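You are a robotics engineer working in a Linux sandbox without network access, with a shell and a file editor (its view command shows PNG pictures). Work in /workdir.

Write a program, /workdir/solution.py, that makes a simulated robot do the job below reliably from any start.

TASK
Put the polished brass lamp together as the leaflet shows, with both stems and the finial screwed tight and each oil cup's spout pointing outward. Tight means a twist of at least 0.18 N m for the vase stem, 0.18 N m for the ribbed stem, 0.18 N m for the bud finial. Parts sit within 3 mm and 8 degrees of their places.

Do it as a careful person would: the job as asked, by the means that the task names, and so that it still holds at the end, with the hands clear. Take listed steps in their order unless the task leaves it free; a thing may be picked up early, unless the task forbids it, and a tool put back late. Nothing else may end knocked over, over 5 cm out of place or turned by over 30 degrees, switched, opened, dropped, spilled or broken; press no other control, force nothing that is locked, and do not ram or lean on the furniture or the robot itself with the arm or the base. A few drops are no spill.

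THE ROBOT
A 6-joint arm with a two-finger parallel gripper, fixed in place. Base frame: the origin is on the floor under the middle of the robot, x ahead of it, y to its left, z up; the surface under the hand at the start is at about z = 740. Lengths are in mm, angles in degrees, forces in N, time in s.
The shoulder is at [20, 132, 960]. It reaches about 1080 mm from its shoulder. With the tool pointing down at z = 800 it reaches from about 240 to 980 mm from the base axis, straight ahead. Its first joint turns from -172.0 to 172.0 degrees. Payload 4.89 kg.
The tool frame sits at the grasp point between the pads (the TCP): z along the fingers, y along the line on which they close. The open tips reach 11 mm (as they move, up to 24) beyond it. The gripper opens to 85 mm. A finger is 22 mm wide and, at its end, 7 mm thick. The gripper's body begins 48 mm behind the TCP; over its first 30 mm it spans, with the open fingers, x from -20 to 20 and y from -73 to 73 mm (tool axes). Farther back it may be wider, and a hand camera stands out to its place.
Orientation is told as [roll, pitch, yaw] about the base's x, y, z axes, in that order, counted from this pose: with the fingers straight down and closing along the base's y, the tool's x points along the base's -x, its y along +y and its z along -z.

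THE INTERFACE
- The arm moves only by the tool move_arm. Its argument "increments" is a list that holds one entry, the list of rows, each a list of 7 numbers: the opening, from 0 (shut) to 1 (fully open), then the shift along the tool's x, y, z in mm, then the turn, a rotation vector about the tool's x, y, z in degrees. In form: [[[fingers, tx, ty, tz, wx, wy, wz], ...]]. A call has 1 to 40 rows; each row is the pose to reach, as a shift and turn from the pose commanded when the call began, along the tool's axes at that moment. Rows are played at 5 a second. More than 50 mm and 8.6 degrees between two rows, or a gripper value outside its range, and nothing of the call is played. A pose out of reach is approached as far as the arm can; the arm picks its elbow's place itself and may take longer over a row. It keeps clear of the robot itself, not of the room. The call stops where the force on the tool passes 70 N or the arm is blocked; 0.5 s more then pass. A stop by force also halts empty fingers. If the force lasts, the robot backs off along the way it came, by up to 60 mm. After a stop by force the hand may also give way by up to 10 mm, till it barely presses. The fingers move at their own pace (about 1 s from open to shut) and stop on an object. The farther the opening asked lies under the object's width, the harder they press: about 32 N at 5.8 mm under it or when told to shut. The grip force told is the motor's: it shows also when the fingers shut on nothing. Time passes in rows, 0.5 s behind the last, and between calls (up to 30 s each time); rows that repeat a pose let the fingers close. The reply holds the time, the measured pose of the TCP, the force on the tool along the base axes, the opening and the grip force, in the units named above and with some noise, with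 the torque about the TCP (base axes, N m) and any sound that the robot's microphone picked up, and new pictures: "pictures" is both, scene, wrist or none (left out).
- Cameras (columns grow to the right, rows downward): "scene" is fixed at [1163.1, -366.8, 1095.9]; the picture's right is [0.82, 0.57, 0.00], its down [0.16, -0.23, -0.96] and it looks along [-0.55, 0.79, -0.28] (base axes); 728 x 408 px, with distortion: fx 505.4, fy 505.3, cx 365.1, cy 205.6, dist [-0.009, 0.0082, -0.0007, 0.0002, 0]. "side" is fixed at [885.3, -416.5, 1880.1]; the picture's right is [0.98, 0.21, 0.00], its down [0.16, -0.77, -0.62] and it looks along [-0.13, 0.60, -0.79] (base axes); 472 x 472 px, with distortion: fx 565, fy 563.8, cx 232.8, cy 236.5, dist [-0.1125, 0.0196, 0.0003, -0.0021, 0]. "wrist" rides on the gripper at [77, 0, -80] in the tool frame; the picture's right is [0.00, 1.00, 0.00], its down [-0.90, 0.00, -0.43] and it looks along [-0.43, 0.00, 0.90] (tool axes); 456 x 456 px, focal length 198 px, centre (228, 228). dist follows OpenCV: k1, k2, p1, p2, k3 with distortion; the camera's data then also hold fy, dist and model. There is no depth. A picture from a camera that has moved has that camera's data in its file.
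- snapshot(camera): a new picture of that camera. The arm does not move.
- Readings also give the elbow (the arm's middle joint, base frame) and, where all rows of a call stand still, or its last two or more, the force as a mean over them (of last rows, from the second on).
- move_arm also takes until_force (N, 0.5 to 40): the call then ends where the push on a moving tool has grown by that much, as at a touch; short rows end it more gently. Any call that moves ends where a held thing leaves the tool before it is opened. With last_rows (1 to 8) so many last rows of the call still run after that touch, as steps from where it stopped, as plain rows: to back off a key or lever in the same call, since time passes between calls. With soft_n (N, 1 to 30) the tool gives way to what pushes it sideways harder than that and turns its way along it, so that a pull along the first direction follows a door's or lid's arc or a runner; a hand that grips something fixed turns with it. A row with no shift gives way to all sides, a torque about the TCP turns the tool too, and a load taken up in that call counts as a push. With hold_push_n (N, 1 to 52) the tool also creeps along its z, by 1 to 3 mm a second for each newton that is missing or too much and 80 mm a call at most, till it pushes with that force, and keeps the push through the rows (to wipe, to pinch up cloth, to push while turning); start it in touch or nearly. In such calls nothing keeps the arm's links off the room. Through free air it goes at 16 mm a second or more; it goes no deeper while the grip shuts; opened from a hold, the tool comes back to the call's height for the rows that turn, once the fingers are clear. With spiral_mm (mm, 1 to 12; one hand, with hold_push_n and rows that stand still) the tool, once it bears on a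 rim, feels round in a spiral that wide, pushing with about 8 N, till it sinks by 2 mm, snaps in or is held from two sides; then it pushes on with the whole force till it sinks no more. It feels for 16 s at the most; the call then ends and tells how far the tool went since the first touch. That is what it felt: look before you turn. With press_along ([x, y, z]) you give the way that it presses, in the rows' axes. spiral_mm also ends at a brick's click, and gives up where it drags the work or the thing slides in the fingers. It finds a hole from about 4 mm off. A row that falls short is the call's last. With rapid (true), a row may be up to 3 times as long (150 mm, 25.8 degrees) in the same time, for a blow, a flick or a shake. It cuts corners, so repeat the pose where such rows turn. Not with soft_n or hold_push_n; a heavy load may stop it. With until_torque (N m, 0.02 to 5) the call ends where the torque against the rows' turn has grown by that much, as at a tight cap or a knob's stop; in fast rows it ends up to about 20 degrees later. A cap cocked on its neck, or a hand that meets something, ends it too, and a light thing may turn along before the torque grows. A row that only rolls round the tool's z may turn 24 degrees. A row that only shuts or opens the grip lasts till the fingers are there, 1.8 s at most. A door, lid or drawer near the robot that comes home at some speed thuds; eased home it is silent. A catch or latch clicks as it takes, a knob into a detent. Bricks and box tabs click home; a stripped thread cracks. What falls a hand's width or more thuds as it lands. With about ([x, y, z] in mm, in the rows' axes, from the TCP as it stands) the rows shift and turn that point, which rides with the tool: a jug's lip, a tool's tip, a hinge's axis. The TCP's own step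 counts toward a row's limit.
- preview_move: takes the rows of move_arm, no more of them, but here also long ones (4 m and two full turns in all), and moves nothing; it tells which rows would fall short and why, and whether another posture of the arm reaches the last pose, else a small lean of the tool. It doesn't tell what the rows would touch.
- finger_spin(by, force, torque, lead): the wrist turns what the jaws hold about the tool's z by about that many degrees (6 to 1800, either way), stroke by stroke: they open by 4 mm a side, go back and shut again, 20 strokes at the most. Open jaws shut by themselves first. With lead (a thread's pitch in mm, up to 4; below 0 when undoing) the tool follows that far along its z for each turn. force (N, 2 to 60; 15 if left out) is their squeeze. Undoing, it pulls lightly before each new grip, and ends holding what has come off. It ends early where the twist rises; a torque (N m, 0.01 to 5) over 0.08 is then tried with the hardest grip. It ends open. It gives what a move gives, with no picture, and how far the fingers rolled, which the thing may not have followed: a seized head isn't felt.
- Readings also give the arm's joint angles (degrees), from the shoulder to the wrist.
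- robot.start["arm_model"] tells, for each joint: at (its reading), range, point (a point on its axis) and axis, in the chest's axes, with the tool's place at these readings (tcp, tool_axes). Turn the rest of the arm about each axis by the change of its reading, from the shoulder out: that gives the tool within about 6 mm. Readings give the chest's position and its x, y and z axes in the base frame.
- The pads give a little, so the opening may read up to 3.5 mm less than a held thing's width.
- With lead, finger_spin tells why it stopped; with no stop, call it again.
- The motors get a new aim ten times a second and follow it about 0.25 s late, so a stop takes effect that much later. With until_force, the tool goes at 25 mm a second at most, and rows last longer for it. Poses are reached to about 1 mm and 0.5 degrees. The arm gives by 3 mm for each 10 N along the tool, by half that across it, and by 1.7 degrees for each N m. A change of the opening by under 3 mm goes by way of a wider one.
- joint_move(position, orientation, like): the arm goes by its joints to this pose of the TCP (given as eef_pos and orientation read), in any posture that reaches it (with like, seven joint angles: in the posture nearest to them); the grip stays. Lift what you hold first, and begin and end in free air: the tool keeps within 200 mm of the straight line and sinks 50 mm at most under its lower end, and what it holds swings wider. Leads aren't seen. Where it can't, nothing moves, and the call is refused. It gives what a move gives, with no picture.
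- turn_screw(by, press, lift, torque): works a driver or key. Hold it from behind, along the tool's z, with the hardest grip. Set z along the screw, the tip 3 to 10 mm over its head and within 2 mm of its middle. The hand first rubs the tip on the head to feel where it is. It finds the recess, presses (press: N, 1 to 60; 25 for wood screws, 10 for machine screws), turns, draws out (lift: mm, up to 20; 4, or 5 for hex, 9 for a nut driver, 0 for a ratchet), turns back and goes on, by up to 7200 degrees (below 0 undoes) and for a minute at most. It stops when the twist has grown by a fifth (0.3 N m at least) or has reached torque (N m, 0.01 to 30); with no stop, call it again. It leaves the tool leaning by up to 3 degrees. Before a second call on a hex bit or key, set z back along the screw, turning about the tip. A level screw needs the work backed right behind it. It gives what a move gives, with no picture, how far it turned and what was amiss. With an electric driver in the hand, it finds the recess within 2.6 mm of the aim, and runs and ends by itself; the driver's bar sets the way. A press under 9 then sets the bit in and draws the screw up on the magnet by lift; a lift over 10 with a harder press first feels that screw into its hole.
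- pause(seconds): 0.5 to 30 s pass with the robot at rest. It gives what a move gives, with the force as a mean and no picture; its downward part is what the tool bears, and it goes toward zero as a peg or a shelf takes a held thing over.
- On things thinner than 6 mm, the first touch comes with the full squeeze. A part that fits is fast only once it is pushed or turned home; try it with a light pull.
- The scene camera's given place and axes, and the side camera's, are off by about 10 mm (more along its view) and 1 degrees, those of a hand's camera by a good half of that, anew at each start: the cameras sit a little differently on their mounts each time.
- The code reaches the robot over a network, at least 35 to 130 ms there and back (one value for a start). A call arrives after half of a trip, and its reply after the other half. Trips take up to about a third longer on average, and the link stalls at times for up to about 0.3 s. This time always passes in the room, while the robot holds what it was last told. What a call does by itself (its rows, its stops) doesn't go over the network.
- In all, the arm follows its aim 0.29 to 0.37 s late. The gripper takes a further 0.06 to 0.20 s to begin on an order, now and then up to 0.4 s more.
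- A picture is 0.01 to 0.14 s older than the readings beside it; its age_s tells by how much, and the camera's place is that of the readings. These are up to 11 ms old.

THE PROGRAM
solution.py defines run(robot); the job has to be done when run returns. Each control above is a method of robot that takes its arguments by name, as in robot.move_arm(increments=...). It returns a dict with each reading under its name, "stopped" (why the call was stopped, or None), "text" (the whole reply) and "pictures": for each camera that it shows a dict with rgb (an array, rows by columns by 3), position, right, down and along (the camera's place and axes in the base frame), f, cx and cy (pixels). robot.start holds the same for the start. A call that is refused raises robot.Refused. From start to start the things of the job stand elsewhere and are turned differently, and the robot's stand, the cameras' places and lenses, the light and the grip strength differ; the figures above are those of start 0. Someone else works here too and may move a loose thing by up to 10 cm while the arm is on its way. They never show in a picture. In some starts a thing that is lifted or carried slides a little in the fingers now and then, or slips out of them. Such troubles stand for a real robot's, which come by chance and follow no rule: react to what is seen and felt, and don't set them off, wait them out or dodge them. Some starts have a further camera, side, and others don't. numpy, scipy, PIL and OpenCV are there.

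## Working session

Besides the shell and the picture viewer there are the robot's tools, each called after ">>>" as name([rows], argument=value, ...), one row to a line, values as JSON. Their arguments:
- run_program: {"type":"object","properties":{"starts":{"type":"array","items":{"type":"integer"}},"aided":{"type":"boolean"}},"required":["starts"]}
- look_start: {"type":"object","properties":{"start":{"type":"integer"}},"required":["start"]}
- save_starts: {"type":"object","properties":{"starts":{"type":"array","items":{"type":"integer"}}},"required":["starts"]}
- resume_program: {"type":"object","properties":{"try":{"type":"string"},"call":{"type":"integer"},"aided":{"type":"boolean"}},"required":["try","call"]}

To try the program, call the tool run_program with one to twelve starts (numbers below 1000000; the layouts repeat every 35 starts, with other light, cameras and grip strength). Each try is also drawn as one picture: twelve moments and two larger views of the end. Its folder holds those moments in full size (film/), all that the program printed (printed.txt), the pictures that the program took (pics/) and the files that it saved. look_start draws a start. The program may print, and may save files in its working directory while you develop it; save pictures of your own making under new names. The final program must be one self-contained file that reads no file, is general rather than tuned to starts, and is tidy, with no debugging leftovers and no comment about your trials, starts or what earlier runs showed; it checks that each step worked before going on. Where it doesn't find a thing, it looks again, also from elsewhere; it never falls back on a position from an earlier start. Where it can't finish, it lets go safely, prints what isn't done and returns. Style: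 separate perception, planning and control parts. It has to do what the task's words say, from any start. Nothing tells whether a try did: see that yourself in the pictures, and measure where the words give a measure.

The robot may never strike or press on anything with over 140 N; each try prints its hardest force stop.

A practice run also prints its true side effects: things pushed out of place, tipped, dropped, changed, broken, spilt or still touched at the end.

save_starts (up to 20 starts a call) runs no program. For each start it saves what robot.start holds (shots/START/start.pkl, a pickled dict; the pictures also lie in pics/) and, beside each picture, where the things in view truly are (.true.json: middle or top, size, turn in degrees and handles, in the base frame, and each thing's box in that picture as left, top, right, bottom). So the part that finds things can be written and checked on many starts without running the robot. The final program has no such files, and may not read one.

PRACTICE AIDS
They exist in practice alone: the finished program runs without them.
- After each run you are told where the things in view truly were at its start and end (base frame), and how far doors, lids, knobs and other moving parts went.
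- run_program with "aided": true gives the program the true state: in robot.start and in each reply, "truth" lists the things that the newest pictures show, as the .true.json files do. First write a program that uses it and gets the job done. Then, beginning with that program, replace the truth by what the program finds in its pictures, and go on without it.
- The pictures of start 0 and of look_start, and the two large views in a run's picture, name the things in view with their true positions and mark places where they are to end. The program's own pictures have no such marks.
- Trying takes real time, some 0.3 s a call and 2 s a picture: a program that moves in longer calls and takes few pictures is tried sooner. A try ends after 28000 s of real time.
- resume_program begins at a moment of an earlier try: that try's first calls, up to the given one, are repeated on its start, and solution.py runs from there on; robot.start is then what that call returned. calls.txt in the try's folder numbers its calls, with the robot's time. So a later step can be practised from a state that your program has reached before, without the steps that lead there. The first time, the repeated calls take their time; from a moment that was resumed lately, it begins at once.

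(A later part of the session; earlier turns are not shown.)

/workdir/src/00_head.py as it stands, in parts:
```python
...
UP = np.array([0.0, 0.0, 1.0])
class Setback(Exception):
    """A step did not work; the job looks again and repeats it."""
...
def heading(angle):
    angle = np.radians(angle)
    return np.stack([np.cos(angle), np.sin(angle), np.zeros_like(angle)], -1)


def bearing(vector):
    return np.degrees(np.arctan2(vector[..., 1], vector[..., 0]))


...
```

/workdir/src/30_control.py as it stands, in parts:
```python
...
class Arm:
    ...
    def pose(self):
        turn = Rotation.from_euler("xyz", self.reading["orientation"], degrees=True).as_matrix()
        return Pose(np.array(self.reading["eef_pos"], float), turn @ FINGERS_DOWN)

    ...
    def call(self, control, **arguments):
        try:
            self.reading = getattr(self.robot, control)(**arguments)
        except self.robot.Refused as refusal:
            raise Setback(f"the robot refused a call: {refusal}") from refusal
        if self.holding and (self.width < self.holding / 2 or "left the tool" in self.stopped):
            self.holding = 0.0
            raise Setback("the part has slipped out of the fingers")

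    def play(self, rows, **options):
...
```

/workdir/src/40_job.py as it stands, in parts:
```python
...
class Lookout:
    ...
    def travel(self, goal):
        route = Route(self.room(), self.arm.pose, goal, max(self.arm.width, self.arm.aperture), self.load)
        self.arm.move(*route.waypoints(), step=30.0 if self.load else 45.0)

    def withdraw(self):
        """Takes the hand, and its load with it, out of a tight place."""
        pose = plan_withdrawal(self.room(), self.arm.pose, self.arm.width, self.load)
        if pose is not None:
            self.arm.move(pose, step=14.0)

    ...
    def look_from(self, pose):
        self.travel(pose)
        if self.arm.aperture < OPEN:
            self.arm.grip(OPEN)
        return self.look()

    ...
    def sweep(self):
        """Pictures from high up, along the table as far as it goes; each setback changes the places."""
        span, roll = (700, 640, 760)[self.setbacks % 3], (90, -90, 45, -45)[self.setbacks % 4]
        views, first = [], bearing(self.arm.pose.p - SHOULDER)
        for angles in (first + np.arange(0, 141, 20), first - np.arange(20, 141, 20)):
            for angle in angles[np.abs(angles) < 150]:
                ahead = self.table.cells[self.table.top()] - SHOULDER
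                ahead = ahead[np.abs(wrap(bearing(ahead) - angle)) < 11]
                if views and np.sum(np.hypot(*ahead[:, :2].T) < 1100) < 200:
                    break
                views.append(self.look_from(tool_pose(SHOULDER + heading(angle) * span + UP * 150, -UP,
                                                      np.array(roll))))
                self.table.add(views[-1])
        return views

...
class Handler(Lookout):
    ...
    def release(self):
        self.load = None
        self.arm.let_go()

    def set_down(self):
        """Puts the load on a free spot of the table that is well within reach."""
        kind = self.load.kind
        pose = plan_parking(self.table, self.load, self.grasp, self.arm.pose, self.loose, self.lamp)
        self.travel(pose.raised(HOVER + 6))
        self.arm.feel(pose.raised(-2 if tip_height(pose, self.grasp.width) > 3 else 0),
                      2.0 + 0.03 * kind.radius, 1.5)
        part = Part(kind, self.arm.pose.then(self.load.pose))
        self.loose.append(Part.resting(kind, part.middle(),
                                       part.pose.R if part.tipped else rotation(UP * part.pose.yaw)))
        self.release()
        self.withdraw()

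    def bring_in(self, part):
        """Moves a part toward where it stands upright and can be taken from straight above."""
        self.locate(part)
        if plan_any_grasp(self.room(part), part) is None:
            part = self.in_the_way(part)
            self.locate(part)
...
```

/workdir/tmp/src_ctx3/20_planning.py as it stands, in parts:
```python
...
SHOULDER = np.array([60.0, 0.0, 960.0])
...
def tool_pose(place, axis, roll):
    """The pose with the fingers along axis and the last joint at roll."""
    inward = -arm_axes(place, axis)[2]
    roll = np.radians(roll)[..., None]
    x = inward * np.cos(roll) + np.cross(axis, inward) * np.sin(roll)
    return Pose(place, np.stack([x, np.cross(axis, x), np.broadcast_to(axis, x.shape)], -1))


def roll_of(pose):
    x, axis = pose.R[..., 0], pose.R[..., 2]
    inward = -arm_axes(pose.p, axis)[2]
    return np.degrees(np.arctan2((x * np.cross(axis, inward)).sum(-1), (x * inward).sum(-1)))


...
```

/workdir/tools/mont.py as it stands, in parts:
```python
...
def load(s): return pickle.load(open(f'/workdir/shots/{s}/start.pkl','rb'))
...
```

```bash
cd /workdir && python - <<'EOF'
def sub(p,a,b,n=1):
    s=open(p).read(); assert s.count(a)>=1,(p,a); open(p,'w').write(s.replace(a,b) if n==0 else s.replace(a,b,n))
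H,P,L,C,J=['src/'+f for f in('00_head.py','10_perception.py','20_planning.py','30_control.py','40_job.py')]
sub(C,'''        if self.holding and (self.width < self.holding / 2 or "left the tool" in self.stopped):
            self.holding = 0.0
            raise Setback("the part has slipped out of the fingers")
''','''        if self.holding and (abs(self.width - self.holding) > 3.0 or "left the tool" in self.stopped):
            self.holding = 0.0
            raise Setback("the part has slipped in the fingers, or out of them")
''')
sub(J,'''        self.release()
        self.withdraw()


def run''','''        self.release()
        self.withdraw()
        if self.lamp:
            side = bearing(self.lamp[0].pose.p - SHOULDER)
            self.travel(overhead(side - np.copysign(35, side), 560, 0))


def run''')
sub(J,'''                views.append(self.look_from(tool_pose(SHOULDER + heading(angle) * span + UP * 150, -UP,
                                                      np.array(roll))))
''','''                views.append(self.look_from(overhead(angle, span, roll)))
''')
sub(L,'''def roll_of(pose):''','''def overhead(angle, span, roll):
    """The hand high over the table, at this bearing and distance from the shoulder."""
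    return tool_pose(SHOULDER + heading(angle) * span + UP * 150, -UP, np.array(roll))


def roll_of(pose):''')
EOF
./build.sh dev dev/x_trace.py; python -c "
import json,glob
for n in (3,6,8,10,11,12,13,14,15,16,17,18):
    f=glob.glob(f'shots/{n}/pics/*scene*.true.json')[0]; T=json.load(open(f)); T=T if isinstance(T,list) else T.get('things',T)
    print(n,[ (t['name'],t.get('centre')) for t in T if t['name'] in('lamp foot','leaflet')])
" 2>&1 | cut -c1-200
```

```text
3 [('lamp foot', [643.0, 512.0, 779.0])]
6 [('lamp foot', [561.0, 553.0, 779.0])]
8 [('lamp foot', [635.0, 455.0, 779.0])]
10 [('lamp foot', [350.0, 468.0, 779.0])]
11 [('lamp foot', [469.0, 282.0, 779.0])]
12 [('lamp foot', [745.0, 466.0, 779.0])]
13 [('lamp foot', [643.0, 507.0, 779.0])]
14 [('lamp foot', [429.0, 310.0, 779.0])]
15 [('lamp foot', [733.0, 408.0, 779.0])]
16 [('lamp foot', [524.0, 574.0, 779.0])]
17 [('lamp foot', [378.0, 432.0, 779.0])]
18 [('lamp foot', [734.0, -83.0, 779.0])]
```

>>> run_program(starts=[3,6,8,10,11,12,13,14,15,16,17,18], aided=true)

```text
start 3: the program ran to its end; ended at 1185 s after 381 calls; force stops 0; side effects: none; picture: runs/022_start3/film.png
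truly, at the start (base frame, mm): lamp foot middle [643.0, 512.0, 779.0], turned -143.0 degrees; drip plate middle [419.0, 540.0, 751.0], turned -46.0 degrees; large bead middle [333.0, 641.0, 747.0], turned 55.0 degrees; five-armed ring middle [549.0, 686.0, 751.0], turned -60.0 degrees; oil cup middle [460.0, 377.0, 754.0], turned -35.0 degrees; oil cup middle [591.0, 149.0, 754.0], turned 71.0 degrees; oil cup middle [809.0, 225.0, 754.0], turned -28.0 degrees; oil cup middle [610.0, 315.0, 754.0], turned 115.0 degrees; oil cup middle [724.0, 29.0, 754.0], turned 2.0 degrees; lipped bowl middle [901.0, 363.0, 752.0], turned 150.0 degrees; small bead middle [763.0, 167.0, 746.0], turned -170.0 degrees; vase stem middle [236.0, 663.0, 781.0], turned -13.0 degrees; ribbed stem middle [371.0, 802.0, 785.0], turned -130.0 degrees; bud finial middle [930.0, 141.0, 761.0], turned -29.0 degrees
truly, at the end (base frame, mm): lamp foot middle [643.0, 512.0, 779.0], turned -143.0 degrees; drip plate middle [643.0, 512.0, 783.0], turned -56.0 degrees; large bead middle [642.0, 512.0, 801.0], turned 40.0 degrees; five-armed ring middle [637.0, 509.0, 870.0], turned -57.0 degrees; oil cup middle [582.0, 474.0, 879.0], turned -57.0 degrees; oil cup middle [587.0, 556.0, 879.0], turned -130.0 degrees; oil cup middle [660.0, 444.0, 879.0], turned 16.0 degrees; oil cup middle [668.0, 578.0, 879.0], turned 158.0 degrees; oil cup middle [713.0, 508.0, 879.0], turned 87.0 degrees; lipped bowl middle [642.0, 512.0, 938.0], turned 162.0 degrees; small bead middle [642.0, 512.0, 956.0], turned -141.0 degrees; vase stem middle [643.0, 512.0, 850.0], turned -70.0 degrees; ribbed stem middle [643.0, 512.0, 926.0], turned 173.0 degrees; bud finial middle [643.0, 512.0, 983.0], turned -35.0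 degrees
[828.4] located lipped bowl [901.03 363.71 740.  ] support 0.86/313 err [0.03 0.71 0.  ] yaw -0.2
[848.0]   grip w 21.7/22 F 36.6 tilt 20>20 gap 36.3 roll -164 hover support 1.00/222 [0.41 0.72 0.  ]
[858.7]   set down [825.55 349.79 740.  ] err [ 0.55 -0.21  0.  ] yaw 1.1
[862.9] located lipped bowl [825.62 350.56 740.  ] support 0.99/323 err [0.62 0.56 0.  ] yaw 0.7
[875.3]   grip w 22.1/22 F 36.6 tilt 0>0 gap 37.1 roll -5 hover support 1.00/245 [-0.2  -0.53  0.  ]
[890.0]   inserted [ 0.6   1.03 -0.3 ] err [ 1.1   0.63 -0.3 ] yaw 0.7
[899.1]   lipped bowl turned 1.1 nominal err [ 0.5 -0.4  0. ] yaw 0.9
[903.8] located small bead [764.49 167.92 740.  ] support 1.00/362 err [1.49 0.92 0.  ]
[912.9]   grip w 31.4/31 F 37.0 tilt 0>0 gap 30.4 roll 3 hover support 0.99/211 [ 0.91 -0.    0.  ]
      [934.7] move_arm [643.4, 512.3, 975.2] w 31.4 F [-0.4, -0.1, 0.1] the tool went since the first touch: [1.0, 0.7, -21.0] | stopped in row 14: it sank and bears again, or is held from two sides
[934.7]   inserted [ 1.32  0.99 -0.1 ] err [ 1.82  0.59 -0.1 ]
[942.7]   lamp True support 0.71/554 fit [0.72 0.37 0.  ] 0.2 err [-0.5 -0.4  0. ]
[946.7] located bud finial [930.54 141.08 740.  ] support 0.97/220 err [0.54 0.08 0.  ]
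[958.3]   grip w 28.9/28 F 37.5 tilt 0>0 gap 33.4 roll 0 hover support 0.82/170 [0.17 0.37 0.  ]
      [974.9] move_arm [642.9, 512.1, 998.5] w 28.9 F [-0.8, -0.7, 1.8] the tool went since the first touch: [0.1, 0.1, 0.0] | stopped in row 7: it sank and bears again, or is held from two sides
[974.9]   inserted [0.4  0.68 7.5 ] err [-0.1   0.28  0.5 ]
      [1041.8] finger_spin [642.4, 512.3, 995.7] w 43.4 F [-0.8, 0.6, 0.7] fingers rolled: 1050.0 | strokes: 7
      [1107.4] finger_spin [642.3, 512.5, 993.4] w 43.2 F [-0.5, 0.1, 0.1] fingers rolled: 900.0 | strokes: 6
      [1145.6] finger_spin [643.0, 512.8, 993.3] w 42.6 F [0.1, 0.2, 0.9] fingers rolled: 245.0 | strokes: 4 | stopped: the twist at the wrist rose to the torque asked for
The bud finial is screwed down to 0.50 N m.
[1155.3]   lamp True support 0.72/488 fit [ 0.46 -0.79  0.  ] -0.1 err [0.  0.8 0. ]
[1157.5]   oil cup turned 0.6 nominal err [1.99 1.55 0.  ] yaw -0.1
[1161.7]   oil cup turned 0.5 nominal err [1.4  1.78 0.  ] yaw -1.1
[1170.2]   oil cup turned 1.2 nominal err [0.55 2.11 0.  ] yaw -0.1
[1173.5]   oil cup turned -0.8 nominal err [1.47 2.37 0.  ] yaw 0.9
[1177.2]   oil cup turned -0.1 nominal err [0.57 1.64 0.  ] yaw 0.9
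The lamp is together.
cpu 69 sim 1184.6 setbacks 0

start 6: the program ran to its end; ended at 1304 s after 452 calls; force stops 0; side effects: none; picture: runs/022_start6/film.png
truly, at the start (base frame, mm): lamp foot middle [561.0, 553.0, 779.0], turned -42.0 degrees; drip plate middle [277.0, 546.0, 751.0], turned 52.0 degrees; large bead middle [189.0, 822.0, 747.0], turned -49.0 degrees; five-armed ring middle [467.0, 800.0, 751.0], turned -20.0 degrees; oil cup middle [694.0, 496.0, 754.0], turned 123.0 degrees; oil cup middle [756.0, 426.0, 754.0], turned -147.0 degrees; oil cup middle [755.0, 307.0, 754.0], turned 4.0 degrees; oil cup middle [425.0, 593.0, 754.0], turned -35.0 degrees; oil cup middle [895.0, 478.0, 754.0], turned -17.0 degrees; lipped bowl middle [779.0, 578.0, 752.0], turned -162.0 degrees; small bead middle [615.0, 342.0, 746.0], turned -97.0 degrees; vase stem middle [279.0, 836.0, 781.0], turned 116.0 degrees; ribbed stem middle [155.0, 673.0, 785.0], turned -57.0 degrees; bud finial middle [842.0, 398.0, 761.0], turned 108.0 degrees
truly, at the end (base frame, mm): lamp foot middle [561.0, 553.0, 779.0], turned -41.0 degrees; drip plate middle [560.0, 554.0, 783.0], turned 32.0 degrees; large bead middle [561.0, 554.0, 801.0], turned -79.0 degrees; five-armed ring middle [557.0, 549.0, 870.0], turned -45.0 degrees; oil cup middle [573.0, 623.0, 879.0], turned 170.0 degrees; oil cup middle [500.0, 586.0, 879.0], turned -118.0 degrees; oil cup middle [631.0, 564.0, 879.0], turned 99.0 degrees; oil cup middle [512.0, 504.0, 879.0], turned -46.0 degrees; oil cup middle [593.0, 490.0, 879.0], turned 27.0 degrees; lipped bowl middle [562.0, 553.0, 938.0], turned 175.0 degrees; small bead middle [562.0, 553.0, 956.0], turned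 -77.0 degrees; vase stem middle [561.0, 553.0, 850.0], turned 110.0 degrees; ribbed stem middle [561.0, 553.0, 926.0], turned -120.0 degrees; bud finial middle [561.0, 553.0, 983.0], turned 93.0 degrees
  0.1  -0.3 ] yaw 0.6
[923.0]   oil cup turned -0.0 nominal err [-0.81 -0.35  0.  ] yaw -0.3
[925.8] located oil cup [497.44 348.65 740.  ] support 1.00/164 err [-0.88  0.23  0.  ] yaw -0.3
[936.4]   grip w 43.8/44 F 41.5 tilt 0>0 gap 41.1 roll 166 hover support 0.92/158 [-0.3  -0.44  0.  ]
[954.6]   inserted [ 0.53 -0.08  0.1 ] err [-0.17 -0.19  0.1 ] yaw 0.6
[963.6]   oil cup turned -0.6 nominal err [-0.7  -0.11  0.  ] yaw 0.7
[967.0] located lipped bowl [650.68 225.45 740.  ] support 1.00/319 err [-1.32  0.45  0.  ] yaw -0.2
[985.0]   grip w 21.6/22 F 42.0 tilt 0>0 gap 37.1 roll -1 hover support 1.00/233 [0.17 0.15 0.  ]
[1002.5]   inserted [-0.24 -0.02 -0.1 ] err [-0.94 -0.02 -0.1 ] yaw -0.3
[1011.5]   lipped bowl turned 0.4 nominal err [-0.7  0.   0. ] yaw -0.3
[1016.2] located small bead [615.28 342.59 740.  ] support 1.00/340 err [0.28 0.59 0.  ]
[1028.0]   grip w 31.3/31 F 41.6 tilt 0>0 gap 30.4 roll -0 hover support 0.99/204 [-0.08  0.14  0.  ]
[1047.6]   inserted [ 0.39 -0.11 -0.1 ] err [-0.31 -0.11 -0.1 ]
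[1055.1]   lamp True support 0.84/563 fit [-0.28  0.1   0.  ] 0.0 err [0.3 0.  0. ]
[1059.3] located bud finial [841.51 397.41 740.  ] support 0.84/242 err [-0.49 -0.59  0.  ]
[1072.5]   grip w 28.6/28 F 41.5 tilt 0>0 gap 33.4 roll -2 hover support 0.90/166 [0.07 0.29 0.  ]
      [1095.3] move_arm [560.8, 552.9, 998.4] w 28.6 F [0.4, -0.1, 0.4] the tool went since the first touch: [-0.2, -0.1, 0.0] | stopped in row 7: it sank and bears again, or is held from two sides
[1095.3]   inserted [-0.66 -0.1   7.3 ] err [-0.36 -0.1   0.3 ]
      [1162.3] finger_spin [560.7, 553.1, 995.5] w 43.3 F [-1.9, 0.2, -0.4] fingers rolled: 1050.0 | strokes: 7
      [1226.5] finger_spin [561.0, 553.1, 993.5] w 44.2 F [0.5, -0.3, 0.1] fingers rolled: 900.0 | strokes: 6
      [1273.8] finger_spin [560.8, 553.2, 993.2] w 43.6 F [0.1, -0.1, 0.7] fingers rolled: 231.0 | strokes: 5 | stopped: the twist at the wrist rose to the torque asked for
The bud finial is screwed down to 0.50 N m.
[1280.7]   lamp True support 0.84/490 fit [ 0.36 -0.1   0.  ] 0.0 err [-0.2  0.2  0. ]
[1284.3]   oil cup turned -0.2 nominal err [-1.81 -0.02 -0.  ] yaw 0.7
[1287.2]   oil cup turned 0.1 nominal err [-0.97  0.55 -0.  ] yaw -0.3
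[1294.1]   oil cup turned 0.2 nominal err [-0.97  0.21 -0.  ] yaw -0.3
[1296.2]   oil cup turned 0.4 nominal err [-2.28 -0.08 -0.  ] yaw 0.7
[1297.9]   oil cup turned -0.0 nominal err [-1.2   0.09 -0.  ] yaw 0.7
The lamp is together.
cpu 69 sim 1304.3 setbacks 0

start 8: the program ran to its end; ended at 1236 s after 360 calls; force stops 0; side effects: none; picture: runs/022_start8/film.png
truly, at the start (base frame, mm): lamp foot middle [635.0, 455.0, 779.0], turned 4.0 degrees; drip plate middle [322.0, 496.0, 751.0], turned 120.0 degrees; large bead middle [250.0, 626.0, 747.0], turned -168.0 degrees; five-armed ring middle [490.0, 655.0, 751.0], turned -30.0 degrees; oil cup middle [448.0, 402.0, 754.0], turned -109.0 degrees; oil cup middle [520.0, 257.0, 754.0], turned 138.0 degrees; oil cup middle [934.0, 333.0, 754.0], turned 42.0 degrees; oil cup middle [911.0, 106.0, 754.0], turned -150.0 degrees; oil cup middle [881.0, 239.0, 754.0], turned -35.0 degrees; lipped bowl middle [750.0, 46.0, 752.0], turned 138.0 degrees; small bead middle [598.0, 272.0, 746.0], turned -154.0 degrees; vase stem middle [249.0, 733.0, 781.0], turned 47.0 degrees; ribbed stem middle [413.0, 872.0, 785.0], turned 175.0 degrees; bud finial middle [663.0, 166.0, 761.0], turned 48.0 degrees
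truly, at the end (base frame, mm): lamp foot middle [635.0, 455.0, 779.0], turned 3.0 degrees; drip plate middle [635.0, 456.0, 783.0], turned 101.0 degrees; large bead middle [635.0, 456.0, 801.0], turned 162.0 degrees; five-armed ring middle [629.0, 453.0, 870.0], turned -67.0 degrees; oil cup middle [569.0, 429.0, 879.0], turned -67.0 degrees; oil cup middle [671.0, 515.0, 879.0], turned 149.0 degrees; oil cup middle [703.0, 440.0, 879.0], turned 76.0 degrees; oil cup middle [589.0, 509.0, 879.0], turned -139.0 degrees; oil cup middle [639.0, 385.0, 879.0], turned 5.0 degrees; lipped bowl middle [635.0, 455.0, 938.0], turned 148.0 degrees; small bead middle [635.0, 455.0, 956.0], turned -148.0 degrees; vase stem middle [635.0, 455.0, 850.0], turned -12.0 degrees; ribbed stem middle [635.0, 455.0, 926.0], turned 122.0 degrees; bud finial middle [635.0, 455.0, 983.0], turned 35.0 degrees
ort 0.84/154 [-0.45 -0.52  0.  ]
[855.8]   inserted [ 0.41 -0.02 -0.2 ] err [ 0.51  0.51 -0.2 ] yaw -0.4
[865.7]   oil cup turned 0.5 nominal err [0.1  0.53 0.  ] yaw -0.6
[869.6] located lipped bowl [750.47  46.87 740.  ] support 0.90/312 err [0.47 0.87 0.  ] yaw -0.4
[880.0]   grip w 21.1/22 F 23.8 tilt 0>0 gap 37.1 roll 3 hover support 1.00/229 [0.05 0.05 0.  ]
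[896.5]   inserted [-0.49  0.55 -0.3 ] err [-0.29  0.55 -0.3 ] yaw 2.7
[906.5]   lipped bowl turned -2.1 nominal err [0.2 0.  0. ] yaw 2.4
[911.6] located small bead [598.75 272.96 740.  ] support 1.00/353 err [0.75 0.96 0.  ]
[920.4]   grip w 32.1/31 F 23.5 tilt 0>0 gap 30.4 roll 4 hover support 0.95/197 [0.27 0.33 0.  ]
[932.6]   inserted [-0.36  0.01 -0.2 ] err [-0.16  0.01 -0.2 ]
[940.6]   lamp True support 0.84/567 fit [0.24 0.5  0.  ] 0.1 err [0.2 0.  0. ]
[944.1] located bud finial [662.85 166.58 740.  ] support 1.00/213 err [-0.15  0.58  0.  ]
[953.8]   grip w 28.8/28 F 24.1 tilt 0>0 gap 33.4 roll 3 hover support 0.98/166 [ 0.04 -0.13  0.  ]
      [976.7] move_arm [635.0, 454.9, 998.6] w 28.8 F [0.9, 0.6, 0.2] the tool went since the first touch: [-0.2, -0.1, 0.0] | stopped in row 7: it sank and bears again, or is held from two sides
[976.7]   inserted [-0.26 -0.07  7.4 ] err [-0.06 -0.07  0.4 ]
      [1042.7] finger_spin [634.8, 455.0, 995.1] w 43.9 F [0.0, -0.4, -0.4] fingers rolled: 1040.0 | strokes: 7
      [1106.6] finger_spin [634.9, 455.0, 991.6] w 43.6 F [0.5, 0.9, 0.5] fingers rolled: 900.0 | strokes: 6
      [1147.8] finger_spin [635.4, 455.6, 990.6] w 43.2 F [0.1, 0.7, 0.4] fingers rolled: 320.0 | strokes: 4 | stopped: it turns too hard, or the strokes slip, at about 0.38 N m
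      [1176.0] finger_spin [635.7, 455.6, 990.2] w 43.4 F [0.4, 0.0, 1.0] fingers rolled: 200.0 | strokes: 3
      [1206.3] finger_spin [634.6, 455.0, 989.7] w 43.1 F [0.6, -1.3, 0.1] fingers rolled: 160.0 | strokes: 4 | stopped: it turns too hard, or the strokes slip, at about 0.32 N m
The bud finial is screwed down to 0.38 N m.
[1213.9]   lamp True support 0.83/494 fit [1.06 0.56 0.  ] -1.8 err [-0.4  0.   0. ]
[1216.3]   oil cup turned -0.2 nominal err [2.46 1.14 0.  ] yaw 1.4
[1219.4]   oil cup turned 1.4 nominal err [-2.74 -0.65  0.  ] yaw 1.4
[1225.4]   oil cup turned 0.1 nominal err [ 0.46 -1.8   0.  ] yaw 1.4
[1227.7]   oil cup turned -0.9 nominal err [-0.27  1.85  0.  ] yaw 2.4
[1230.6]   oil cup turned 0.5 nominal err [-2.36  2.45  0.  ] yaw 1.4
The lamp is together.
cpu 67 sim 1235.8 setbacks 0

start 10: the program ran to its end; ended at 1277 s after 410 calls; force stops 0; side effects: none; picture: runs/022_start10/film.png
truly, at the start (base frame, mm): lamp foot middle [350.0, 468.0, 779.0], turned -142.0 degrees; drip plate middle [504.0, 363.0, 751.0], turned -43.0 degrees; large bead middle [290.0, 784.0, 747.0], turned 0.0 degrees; five-armed ring middle [577.0, 551.0, 751.0], turned -49.0 degrees; oil cup middle [799.0, 609.0, 754.0], turned -148.0 degrees; oil cup middle [1042.0, 244.0, 754.0], turned 179.0 degrees; oil cup middle [842.0, 395.0, 754.0], turned -89.0 degrees; oil cup middle [799.0, 205.0, 754.0], turned 29.0 degrees; oil cup middle [726.0, 327.0, 754.0], turned 111.0 degrees; lipped bowl middle [572.0, 214.0, 752.0], turned 47.0 degrees; small bead middle [814.0, 315.0, 746.0], turned 67.0 degrees; vase stem middle [431.0, 614.0, 781.0], turned -93.0 degrees; ribbed stem middle [407.0, 704.0, 785.0], turned 179.0 degrees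; bud finial middle [880.0, 457.0, 761.0], turned 154.0 degrees
truly, at the end (base frame, mm): lamp foot middle [350.0, 467.0, 779.0], turned -143.0 degrees; drip plate middle [351.0, 467.0, 783.0], turned -25.0 degrees; large bead middle [350.0, 467.0, 801.0], turned -22.0 degrees; five-armed ring middle [346.0, 463.0, 870.0], turned -48.0 degrees; oil cup middle [289.0, 502.0, 879.0], turned -120.0 degrees; oil cup middle [364.0, 537.0, 879.0], turned 168.0 degrees; oil cup middle [298.0, 420.0, 879.0], turned -48.0 degrees; oil cup middle [420.0, 475.0, 879.0], turned 96.0 degrees; oil cup middle [379.0, 403.0, 879.0], turned 24.0 degrees; lipped bowl middle [350.0, 468.0, 938.0], turned 99.0 degrees; small bead middle [350.0, 467.0, 956.0], turned 95.0 degrees; vase stem middle [350.0, 467.0, 850.0], turned -115.0 degrees; ribbed stem middle [350.0, 467.0, 926.0], turned 145.0 degrees; bud finial middle [350.0, 467.0, 983.0], turned 150.0 degrees
.4 tilt 0>0 gap 43.1 roll 166 hover support 0.91/180 [-0.99  0.34  0.  ]
[904.5]   inserted [ 0.43  0.39 -0.1 ] err [-0.15 -0.2  -0.1 ] yaw 0.8
[913.8]   oil cup turned -0.3 nominal err [-0.58 -0.59  0.  ] yaw 0.8
[918.1] located lipped bowl [572.28 213.07 740.  ] support 1.00/330 err [ 0.28 -0.93  0.  ] yaw 0.2
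[931.0]   grip w 20.9/22 F 22.4 tilt 0>0 gap 37.1 roll -1 hover support 1.00/262 [-0.5 -0.5  0. ]
[946.9]   inserted [0.34 0.25 0.  ] err [-0.26 -0.15  0.  ] yaw 0.9
[958.4]   lipped bowl turned -0.2 nominal err [-0.6 -0.4  0. ] yaw 0.8
[962.6] located small bead [813.63 314.14 740.  ] support 1.00/378 err [-0.37 -0.86  0.  ]
[977.6]   grip w 32.0/31 F 22.4 tilt 0>0 gap 30.4 roll 3 hover support 0.98/219 [ 0.89 -0.04  0.  ]
[997.6]   inserted [ 0.28 -0.74 -0.3 ] err [-0.32 -0.14 -0.3 ]
[1005.0]   lamp True support 0.83/566 fit [-0.14 -0.77  0.  ] 0.4 err [-0.6  0.6  0. ]
[1008.5] located bud finial [649.64 399.54 740.  ] support 1.00/209 err [-0.36 -1.46  0.  ]
[1020.5]   grip w 28.3/28 F 23.4 tilt 0>0 gap 33.4 roll 3 hover support 0.92/178 [-0.72  0.11  0.  ]
      [1041.4] move_arm [349.3, 466.9, 998.6] w 28.3 F [0.3, 1.3, -0.2] the tool went since the first touch: [-0.1, -0.2, -0.1] | stopped in row 7: it sank and bears again, or is held from two sides
[1041.4]   inserted [-0.04 -0.18  7.3 ] err [-0.64  0.42  0.3 ]
      [1108.2] finger_spin [349.6, 467.1, 994.3] w 43.6 F [0.8, 0.2, 0.7] fingers rolled: 1050.0 | strokes: 7
      [1171.5] finger_spin [349.5, 467.2, 991.2] w 42.5 F [-0.2, 0.4, -0.2] fingers rolled: 900.0 | strokes: 6
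      [1209.1] finger_spin [348.8, 467.7, 990.0] w 43.2 F [0.4, 0.2, 0.3] fingers rolled: 268.0 | strokes: 4 | stopped: it turns too hard, or the strokes slip, at about 0.34 N m
      [1229.3] finger_spin [349.3, 467.6, 989.5] w 44.0 F [0.4, 0.1, 0.6] fingers rolled: 200.0 | strokes: 2
      [1249.6] finger_spin [349.4, 467.6, 989.4] w 44.0 F [-0.2, -0.2, 0.8] fingers rolled: 200.0 | strokes: 2
The bud finial is screwed down to 0.34 N m.
[1257.2]   lamp True support 0.88/497 fit [-0.14 -0.53  0.  ] -1.0 err [-0.6  0.6  0. ]
[1259.4]   oil cup turned -0.7 nominal err [ 0.81 -1.79  0.  ] yaw 1.8
[1262.4]   oil cup turned -1.0 nominal err [-1.28 -1.66  0.  ] yaw 1.8
[1267.5]   oil cup turned -0.5 nominal err [-1.6  -0.73  0.  ] yaw 1.8
[1269.3]   oil cup turned 1.2 nominal err [-0.35  1.34  0.  ] yaw 1.8
[1271.0]   oil cup turned 0.0 nominal err [1.35 0.38 0.  ] yaw 1.8
The lamp is together.
cpu 67 sim 1276.7 setbacks 0

start 11: the program ran to its end; ended at 1445 s after 365 calls; force stops 0; side effects: none; picture: runs/022_start11/film.png
truly, at the start (base frame, mm): lamp foot middle [469.0, 282.0, 779.0], turned 106.0 degrees; drip plate middle [410.0, 541.0, 751.0], turned 55.0 degrees; large bead middle [356.0, 859.0, 747.0], turned 44.0 degrees; five-armed ring middle [546.0, 656.0, 751.0], turned -45.0 degrees; oil cup middle [623.0, 376.0, 754.0], turned 166.0 degrees; oil cup middle [549.0, 429.0, 754.0], turned -43.0 degrees; oil cup middle [929.0, 279.0, 754.0], turned -7.0 degrees; oil cup middle [735.0, 256.0, 754.0], turned -83.0 degrees; oil cup middle [585.0, 170.0, 754.0], turned -172.0 degrees; lipped bowl middle [830.0, 66.0, 752.0], turned -21.0 degrees; small bead middle [725.0, 35.0, 746.0], turned -130.0 degrees; vase stem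 middle [322.0, 356.0, 781.0], turned -49.0 degrees; ribbed stem middle [286.0, 642.0, 785.0], turned 74.0 degrees; bud finial middle [670.0, 453.0, 761.0], turned 53.0 degrees
truly, at the end (base frame, mm): lamp foot middle [469.0, 282.0, 779.0], turned 106.0 degrees; drip plate middle [469.0, 281.0, 783.0], turned 21.0 degrees; large bead middle [470.0, 282.0, 801.0], turned 4.0 degrees; five-armed ring middle [462.0, 280.0, 870.0], turned -77.0 degrees; oil cup middle [534.0, 254.0, 879.0], turned 66.0 degrees; oil cup middle [400.0, 266.0, 879.0], turned -77.0 degrees; oil cup middle [463.0, 212.0, 879.0], turned -5.0 degrees; oil cup middle [433.0, 343.0, 879.0], turned -149.0 degrees; oil cup middle [515.0, 335.0, 879.0], turned 140.0 degrees; lipped bowl middle [469.0, 282.0, 938.0], turned -6.0 degrees; small bead middle [469.0, 282.0, 956.0], turned -110.0 degrees; vase stem middle [469.0, 282.0, 850.0], turned -93.0 degrees; ribbed stem middle [469.0, 282.0, 926.0], turned 4.0 degrees; bud finial middle [469.0, 282.0, 983.0], turned -3.0 degrees
   grip w 22.1/22 F 29.0 tilt 0>0 gap 37.1 roll -5 hover support 1.00/252 [-0.2  -0.07  0.  ]
[905.2]   inserted [-0.02  0.19 -0.4 ] err [ 1.08  0.59 -0.4 ] yaw -0.1
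[915.5]   lipped bowl turned 0.0 nominal err [1.1 0.4 0. ] yaw -0.0
[919.3] located small bead [725.95  34.87 740.  ] support 1.00/345 err [ 0.95 -0.13  0.  ]
[929.1]   grip w 31.2/31 F 29.2 tilt 0>0 gap 30.4 roll 1 hover support 0.92/218 [0.74 0.2  0.  ]
[942.5]   inserted [ 0.42  0.25 -0.3 ] err [ 1.52  0.65 -0.3 ]
[950.1]   lamp True support 0.84/567 fit [ 0.19 -0.27  0.  ] 0.5 err [1.1 0.4 0. ]
[953.3] located bud finial [671.49 452.51 740.  ] support 1.00/206 err [ 1.49 -0.49  0.  ]
[962.5]   grip w 28.7/28 F 29.5 tilt 0>0 gap 33.4 roll -4 hover support 0.94/177 [-1.09 -0.19  0.  ]
      [979.4] move_arm [470.3, 282.2, 998.2] w 28.7 F [0.5, 1.3, 0.0] the tool went since the first touch: [-0.2, -0.1, -0.1] | stopped in row 7: it sank and bears again, or is held from two sides
[979.4]   inserted [ 0.11 -0.07  7.6 ] err [1.21 0.33 0.6 ]
      [1046.1] finger_spin [468.3, 281.7, 995.0] w 43.9 F [0.5, -0.6, 0.2] fingers rolled: 1050.0 | strokes: 7
      [1110.1] finger_spin [468.0, 281.5, 991.3] w 43.5 F [-0.3, 0.1, 0.1] fingers rolled: 900.0 | strokes: 6
      [1177.4] finger_spin [468.2, 281.6, 988.8] w 43.5 F [-1.0, 0.8, -0.6] fingers rolled: 720.0 | strokes: 6
      [1246.2] finger_spin [468.4, 281.6, 986.0] w 42.8 F [-0.2, 0.1, 0.7] fingers rolled: 900.0 | strokes: 6
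      [1327.5] finger_spin [469.4, 281.5, 984.0] w 43.0 F [0.5, -0.2, -0.3] fingers rolled: 622.0 | strokes: 8
      [1373.4] finger_spin [468.1, 281.9, 982.7] w 42.7 F [-0.3, -0.1, -1.0] fingers rolled: 306.0 | strokes: 5 | stopped: it turns too hard, or the strokes slip, at about 0.39 N m
      [1395.4] finger_spin [468.5, 282.7, 982.8] w 42.7 F [-0.6, -0.5, -0.7] fingers rolled: 200.0 | strokes: 3
      [1415.3] finger_spin [468.5, 282.2, 982.7] w 43.4 F [-0.4, 0.0, -0.1] fingers rolled: 200.0 | strokes: 3
The bud finial is screwed down to 0.39 N m.
[1422.5]   lamp True support 0.85/482 fit [0. 0. 0.] 0.0 err [1.23 0.47 0.  ]
[1429.9]   oil cup turned 0.3 nominal err [ 1.35 -0.33 -0.  ] yaw 0.1
[1431.6]   oil cup turned 0.6 nominal err [ 0.56 -0.97 -0.  ] yaw 0.1
[1437.0]   oil cup turned -0.6 nominal err [ 1.02 -0.56 -0.  ] yaw 0.1
[1439.1]   oil cup turned 0.9 nominal err [ 1.08  0.05 -0.  ] yaw -0.9
[1440.8]   oil cup turned -0.7 nominal err [ 0.94  0.21 -0.  ] yaw 1.1
The lamp is together.
cpu 64 sim 1444.8 setbacks 0

start 12: the program ran to its end; ended at 1235 s after 360 calls; force stops 0; side effects: none; picture: runs/022_start12/film.png
truly, at the start (base frame, mm): lamp foot middle [745.0, 466.0, 779.0], turned 132.0 degrees; drip plate middle [388.0, 443.0, 751.0], turned 113.0 degrees; large bead middle [283.0, 769.0, 747.0], turned 95.0 degrees; five-armed ring middle [598.0, 621.0, 751.0], turned -107.0 degrees; oil cup middle [509.0, 367.0, 754.0], turned 138.0 degrees; oil cup middle [862.0, 122.0, 754.0], turned -8.0 degrees; oil cup middle [785.0, 301.0, 754.0], turned 50.0 degrees; oil cup middle [907.0, 198.0, 754.0], turned -15.0 degrees; oil cup middle [708.0, 328.0, 754.0], turned -130.0 degrees; lipped bowl middle [929.0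, 367.0, 752.0], turned 177.0 degrees; small bead middle [701.0, 16.0, 746.0], turned 147.0 degrees; vase stem middle [397.0, 789.0, 781.0], turned 54.0 degrees; ribbed stem middle [448.0, 660.0, 785.0], turned 99.0 degrees; bud finial middle [616.0, 242.0, 761.0], turned -53.0 degrees
truly, at the end (base frame, mm): lamp foot middle [745.0, 466.0, 779.0], turned 131.0 degrees; drip plate middle [746.0, 467.0, 783.0], turned 102.0 degrees; large bead middle [746.0, 466.0, 801.0], turned 54.0 degrees; five-armed ring middle [741.0, 471.0, 870.0], turned -137.0 degrees; oil cup middle [779.0, 528.0, 879.0], turned 151.0 degrees; oil cup middle [814.0, 453.0, 879.0], turned 78.0 degrees; oil cup middle [681.0, 436.0, 879.0], turned -64.0 degrees; oil cup middle [753.0, 396.0, 879.0], turned 6.0 degrees; oil cup middle [697.0, 517.0, 879.0], turned -136.0 degrees; lipped bowl middle [746.0, 466.0, 938.0], turned 154.0 degrees; small bead middle [746.0, 466.0, 956.0], turned -175.0 degrees; vase stem middle [745.0, 466.0, 850.0], turned 3.0 degrees; ribbed stem middle [745.0, 466.0, 926.0], turned 53.0 degrees; bud finial middle [745.0, 466.0, 983.0], turned -78.0 degrees

[851.3]   grip w 43.5/44 F 24.6 tilt 0>0 gap 43.5 roll 157 hover support 0.77/168 [-0.84 -0.72  0.  ]
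      [873.3] move_arm [774.9, 524.6, 901.5] w 43.5 F [0.6, 0.1, 1.4] the tool went since the first touch: [1.4, 0.1, -8.9] | stopped in row 10: it sank and bears again, or is held from two sides
[873.3]   inserted [ 1.18 -0.27 -0.1 ] err [ 0.29 -0.45 -0.1 ] yaw 0.9
[881.5]   oil cup turned 1.3 nominal err [-0.89 -0.18  0.  ] yaw 0.6
[884.9] located lipped bowl [725.   174.65 740.  ] support 0.91/312 err [-1.   -0.35  0.  ] yaw 0.0
[898.0]   grip w 21.6/22 F 24.7 tilt 0>0 gap 37.1 roll 3 hover support 1.00/245 [0.49 0.22 0.  ]
[916.8]   inserted [-0.3   0.27 -0.3 ] err [-1.2   0.37 -0.3 ] yaw 0.4
[927.5]   lipped bowl turned -0.0 nominal err [-0.9  0.1  0. ] yaw 0.6
[931.8] located small bead [700.06  15.73 740.  ] support 1.00/339 err [-0.94 -0.27  0.  ]
[944.3]   grip w 31.9/31 F 25.3 tilt 0>0 gap 30.4 roll -1 hover support 0.97/202 [ 2.55 -0.17  0.  ]
[967.6]   inserted [-0.09 -0.29 -0.4 ] err [-0.99 -0.19 -0.4 ]
[977.2]   lamp True support 0.82/598 fit [-0.26 -0.69  0.  ] 0.3 err [0.1 0.1 0. ]
[980.5] located bud finial [615.39 241.23 740.  ] support 1.00/229 err [-0.61 -0.77  0.  ]
[992.2]   grip w 28.8/28 F 24.9 tilt 0>0 gap 33.4 roll 1 hover support 0.96/168 [-0.28  0.47  0.  ]
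      [1011.2] move_arm [743.6, 465.7, 997.8] w 28.4 F [-0.3, 1.4, 0.5] the tool went since the first touch: [-0.1, -0.1, 0.0] | stopped in row 7: it sank and bears again, or is held from two sides
[1011.2]   inserted [-0.77  0.03  7.31] err [-0.67  0.13  0.31]
      [1076.3] finger_spin [744.8, 466.2, 995.7] w 43.6 F [-0.6, 0.5, -0.6] fingers rolled: 1050.0 | strokes: 7
      [1139.9] finger_spin [744.8, 466.4, 992.2] w 43.2 F [0.6, 0.7, 0.9] fingers rolled: 900.0 | strokes: 6
      [1205.9] finger_spin [744.9, 466.5, 990.6] w 43.2 F [-0.3, 0.1, 0.6] fingers rolled: 628.0 | strokes: 6 | stopped: it turns too hard, or the strokes slip, at about 0.42 N m
The bud finial is screwed down to 0.42 N m.
[1214.3]   lamp True support 0.78/492 fit [ 0.29 -1.05  0.  ] -0.8 err [-0.1  0.5  0. ]
[1216.6]   oil cup turned -0.3 nominal err [0.73 0.93 0.  ] yaw 2.6
[1219.6]   oil cup turned 0.5 nominal err [-3.05 -0.09  0.  ] yaw 0.6
[1223.2]   oil cup turned 0.1 nominal err [-1.08  1.93  0.  ] yaw 2.6
[1225.1]   oil cup turned 0.3 nominal err [-0.66 -0.85  0.  ] yaw 0.6
[1229.0]   oil cup turned 1.6 nominal err [-3.02  1.19  0.  ] yaw 1.6
The lamp is together.
cpu 61 sim 1235.3 setbacks 0

start 13: the program ran to its end; ended at 1300 s after 429 calls; force stops 0; side effects: none; picture: runs/022_start13/film.png
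truly, at the start (base frame, mm): lamp foot middle [643.0, 507.0, 779.0], turned -66.0 degrees; drip plate middle [364.0, 546.0, 751.0], turned -37.0 degrees; large bead middle [423.0, 844.0, 747.0], turned 142.0 degrees; five-armed ring middle [492.0, 672.0, 751.0], turned -51.0 degrees; oil cup middle [482.0, 466.0, 754.0], turned 137.0 degrees; oil cup middle [778.0, 305.0, 754.0], turned -105.0 degrees; oil cup middle [924.0, 316.0, 754.0], turned 107.0 degrees; oil cup middle [804.0, 384.0, 754.0], turned -129.0 degrees; oil cup middle [1009.0, 223.0, 754.0], turned 68.0 degrees; lipped bowl middle [611.0, 271.0, 752.0], turned 165.0 degrees; small bead middle [840.0, 206.0, 746.0], turned 159.0 degrees; vase stem middle [227.0, 775.0, 781.0], turned 140.0 degrees; ribbed stem middle [235.0, 661.0, 785.0], turned -18.0 degrees; bud finial middle [850.0, 480.0, 761.0], turned -18.0 degrees
truly, at the end (base frame, mm): lamp foot middle [642.0, 507.0, 779.0], turned -67.0 degrees; drip plate middle [642.0, 508.0, 783.0], turned -57.0 degrees; large bead middle [643.0, 507.0, 801.0], turned 112.0 degrees; five-armed ring middle [637.0, 504.0, 870.0], turned -67.0 degrees; oil cup middle [649.0, 436.0, 879.0], turned 5.0 degrees; oil cup middle [578.0, 479.0, 879.0], turned -67.0 degrees; oil cup middle [678.0, 568.0, 879.0], turned 150.0 degrees; oil cup middle [595.0, 559.0, 879.0], turned -139.0 degrees; oil cup middle [711.0, 492.0, 879.0], turned 77.0 degrees; lipped bowl middle [643.0, 507.0, 938.0], turned 153.0 degrees; small bead middle [643.0, 507.0, 956.0], turned -172.0 degrees; vase stem middle [642.0, 507.0, 850.0], turned 74.0 degrees; ribbed stem middle [642.0, 507.0, 926.0], turned -73.0 degrees; bud finial middle [642.0, 507.0, 983.0], turned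 -41.0 degrees
 -0.1 ] yaw -0.1
[931.9]   oil cup turned 0.0 nominal err [-0.39 -0.82  0.  ] yaw -0.3
[935.7] located oil cup [478.39 462.67 740.  ] support 1.00/164 err [-0.54 -0.04  0.  ] yaw 0.4
[945.1]   grip w 43.5/44 F 42.2 tilt 0>0 gap 15.7 roll 160 hover support 0.78/161 [-0.3  -0.88  0.  ]
[964.7]   inserted [ 0.24 -0.11  0.  ] err [0.23 0.06 0.  ] yaw -0.1 tilt 1
[973.8]   oil cup turned -0.1 nominal err [-0.09  0.17  0.  ] yaw 0.7
[977.0] located lipped bowl [610.44 271.1  740.  ] support 1.00/309 err [-0.56  0.1   0.  ] yaw -0.2
[988.8]   grip w 21.1/22 F 43.2 tilt 0>0 gap 37.1 roll -6 hover support 1.00/223 [-0.29  0.08  0.  ]
[1004.2]   inserted [ 0.26  0.01 -0.2 ] err [-0.64 -0.09 -0.2 ] yaw 0.5
[1013.6]   lipped bowl turned -0.1 nominal err [-0.9 -0.1  0. ] yaw 0.7
[1018.2] located small bead [839.98 205.65 740.  ] support 1.00/357 err [-0.02 -0.35  0.  ]
[1026.4]   grip w 31.9/31 F 43.5 tilt 0>0 gap 30.4 roll 5 hover support 0.89/199 [0.91 0.43 0.  ]
[1047.0]   inserted [ 0.51  0.05 -0.3 ] err [-0.39 -0.05 -0.3 ]
[1055.4]   lamp True support 0.81/593 fit [ 0.02 -0.11  0.  ] 0.2 err [ 0.1 -0.1  0. ]
[1059.1] located bud finial [724.76 200.07 740.  ] support 1.00/209 err [-0.24  0.07  0.  ]
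[1069.7]   grip w 28.6/28 F 42.7 tilt 0>0 gap 33.4 roll 6 hover support 0.95/149 [0.05 0.27 0.  ]
      [1092.0] move_arm [641.6, 506.5, 998.3] w 28.6 F [0.3, -0.2, -1.2] the tool went since the first touch: [-0.2, -0.2, 0.0] | stopped in row 7: it sank and bears again, or is held from two sides
[1092.0]   inserted [-0.33 -0.48  7.6 ] err [-0.23 -0.58  0.6 ]
      [1158.6] finger_spin [641.9, 505.9, 996.0] w 42.7 F [0.0, 0.1, 1.1] fingers rolled: 1050.0 | strokes: 7
      [1225.4] finger_spin [642.2, 506.2, 994.6] w 42.7 F [-0.5, -0.4, -0.5] fingers rolled: 900.0 | strokes: 6
      [1271.8] finger_spin [642.4, 506.8, 994.4] w 42.7 F [0.2, 0.2, 0.5] fingers rolled: 232.0 | strokes: 5 | stopped: the twist at the wrist rose to the torque asked for
The bud finial is screwed down to 0.50 N m.
[1279.1]   lamp True support 0.79/489 fit [-0.11  0.15  0.  ] 0.2 err [ 0.4 -0.2  0. ]
[1281.5]   oil cup turned -0.0 nominal err [-0.28 -1.01  0.  ] yaw 0.7
[1283.4]   oil cup turned -1.3 nominal err [ 0.5  -0.06  0.  ] yaw 0.7
[1288.7]   oil cup turned -0.6 nominal err [ 0.17 -0.9   0.  ] yaw 0.7
[1291.6]   oil cup turned -0.2 nominal err [-0.09 -0.92  0.  ] yaw -0.3
[1293.6]   oil cup turned -0.2 nominal err [0.21 0.07 0.  ] yaw 0.7
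The lamp is together.
cpu 63 sim 1299.6 setbacks 0

start 14: the program ran to its end; ended at 1147 s after 334 calls; force stops 0; side effects: none; picture: runs/022_start14/film.png
truly, at the start (base frame, mm): lamp foot middle [429.0, 310.0, 779.0], turned 90.0 degrees; drip plate middle [311.0, 488.0, 751.0], turned 121.0 degrees; large bead middle [217.0, 586.0, 747.0], turned 123.0 degrees; five-armed ring middle [493.0, 662.0, 751.0], turned -54.0 degrees; oil cup middle [573.0, 405.0, 754.0], turned -150.0 degrees; oil cup middle [698.0, 317.0, 754.0], turned 121.0 degrees; oil cup middle [664.0, 239.0, 754.0], turned 66.0 degrees; oil cup middle [881.0, 315.0, 754.0], turned 47.0 degrees; oil cup middle [829.0, 180.0, 754.0], turned 144.0 degrees; lipped bowl middle [714.0, 440.0, 752.0], turned 126.0 degrees; small bead middle [811.0, 350.0, 746.0], turned -54.0 degrees; vase stem middle [275.0, 766.0, 781.0], turned 120.0 degrees; ribbed stem middle [241.0, 830.0, 785.0], turned -93.0 degrees; bud finial middle [731.0, 145.0, 761.0], turned -148.0 degrees
truly, at the end (base frame, mm): lamp foot middle [430.0, 310.0, 779.0], turned 90.0 degrees; drip plate middle [430.0, 310.0, 783.0], turned 101.0 degrees; large bead middle [430.0, 309.0, 801.0], turned 83.0 degrees; five-armed ring middle [424.0, 308.0, 870.0], turned -67.0 degrees; oil cup middle [383.0, 363.0, 879.0], turned -139.0 degrees; oil cup middle [365.0, 282.0, 879.0], turned -67.0 degrees; oil cup middle [436.0, 240.0, 879.0], turned 5.0 degrees; oil cup middle [498.0, 294.0, 879.0], turned 77.0 degrees; oil cup middle [466.0, 370.0, 879.0], turned 148.0 degrees; lipped bowl middle [429.0, 310.0, 938.0], turned 153.0 degrees; small bead middle [429.0, 310.0, 956.0], turned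 -47.0 degrees; vase stem middle [430.0, 310.0, 850.0], turned 54.0 degrees; ribbed stem middle [430.0, 310.0, 926.0], turned -158.0 degrees; bud finial middle [430.0, 310.0, 983.0], turned -156.0 degrees
163 err [ 0.19 -0.34  0.  ] yaw -0.1
[779.7]   grip w 43.6/44 F 36.3 tilt 0>0 gap 43.5 roll 165 hover support 0.87/168 [-0.62 -0.42  0.  ]
[799.1]   inserted [ 0.67  0.25 -0.7 ] err [ 0.82  0.36 -0.7 ] yaw -6.0
[808.6]   oil cup turned 5.1 nominal err [0.15 0.11 0.  ] yaw -5.6
[820.2]   grip w 43.8/44 F 35.7 tilt 0>0 gap 7.0 roll -5 hover support 1.00/94 [ 0.52 -0.38  0.  ]
[831.0]   oil cup turned 0.0 nominal err [-0.02 -0.54  0.  ] yaw -0.6
[834.2] located lipped bowl [714.42 439.27 740.  ] support 1.00/320 err [ 0.42 -0.73  0.  ] yaw 0.4
[843.6]   grip w 20.7/22 F 36.9 tilt 0>0 gap 37.1 roll 4 hover support 1.00/246 [-0.63  0.09  0.  ]
[858.7]   inserted [-0.15  0.53  0.  ] err [0.35 0.53 0.  ] yaw -0.3
[869.7]   lipped bowl turned 1.4 nominal err [0.5 0.  0. ] yaw -0.6
[874.5] located small bead [811.46 348.94 740.  ] support 1.00/350 err [ 0.46 -1.06  0.  ]
[888.2]   grip w 31.4/31 F 36.5 tilt 0>0 gap 30.4 roll 6 hover support 0.96/205 [1.04 0.88 0.  ]
[903.7]   inserted [ 0.29 -0.22 -0.1 ] err [ 0.79 -0.22 -0.1 ]
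[911.2]   lamp True support 0.81/560 fit [-0.23 -0.24  0.  ] 0.4 err [-0.5  0.   0. ]
[914.7] located bud finial [731.34 144.91 740.  ] support 0.97/210 err [ 0.34 -0.09  0.  ]
[925.6]   grip w 28.9/28 F 37.3 tilt 0>0 gap 33.4 roll 1 hover support 0.98/168 [-0.59  0.17  0.  ]
      [940.9] move_arm [429.5, 309.8, 998.0] w 28.3 F [1.6, 1.0, -0.6] the tool went since the first touch: [-0.1, -0.1, 0.0] | stopped in row 7: it sank and bears again, or is held from two sides
[940.9]   inserted [ 0.14 -0.15  7.5 ] err [-0.36 -0.15  0.5 ]
      [1006.5] finger_spin [429.7, 309.9, 994.7] w 42.6 F [1.2, -0.3, 1.0] fingers rolled: 1050.0 | strokes: 7
      [1069.1] finger_spin [429.5, 309.2, 991.2] w 42.6 F [0.2, 0.3, 0.9] fingers rolled: 900.0 | strokes: 6
      [1118.1] finger_spin [429.3, 309.9, 990.8] w 42.8 F [0.4, -0.7, 0.8] fingers rolled: 282.0 | strokes: 5 | stopped: the twist at the wrist rose to the torque asked for
The bud finial is screwed down to 0.50 N m.
[1125.7]   lamp True support 0.83/491 fit [-0.02 -0.    0.  ] -0.0 err [-0.7 -0.1  0. ]
[1129.2]   oil cup turned 0.1 nominal err [-0.09 -0.7   0.  ] yaw 0.4
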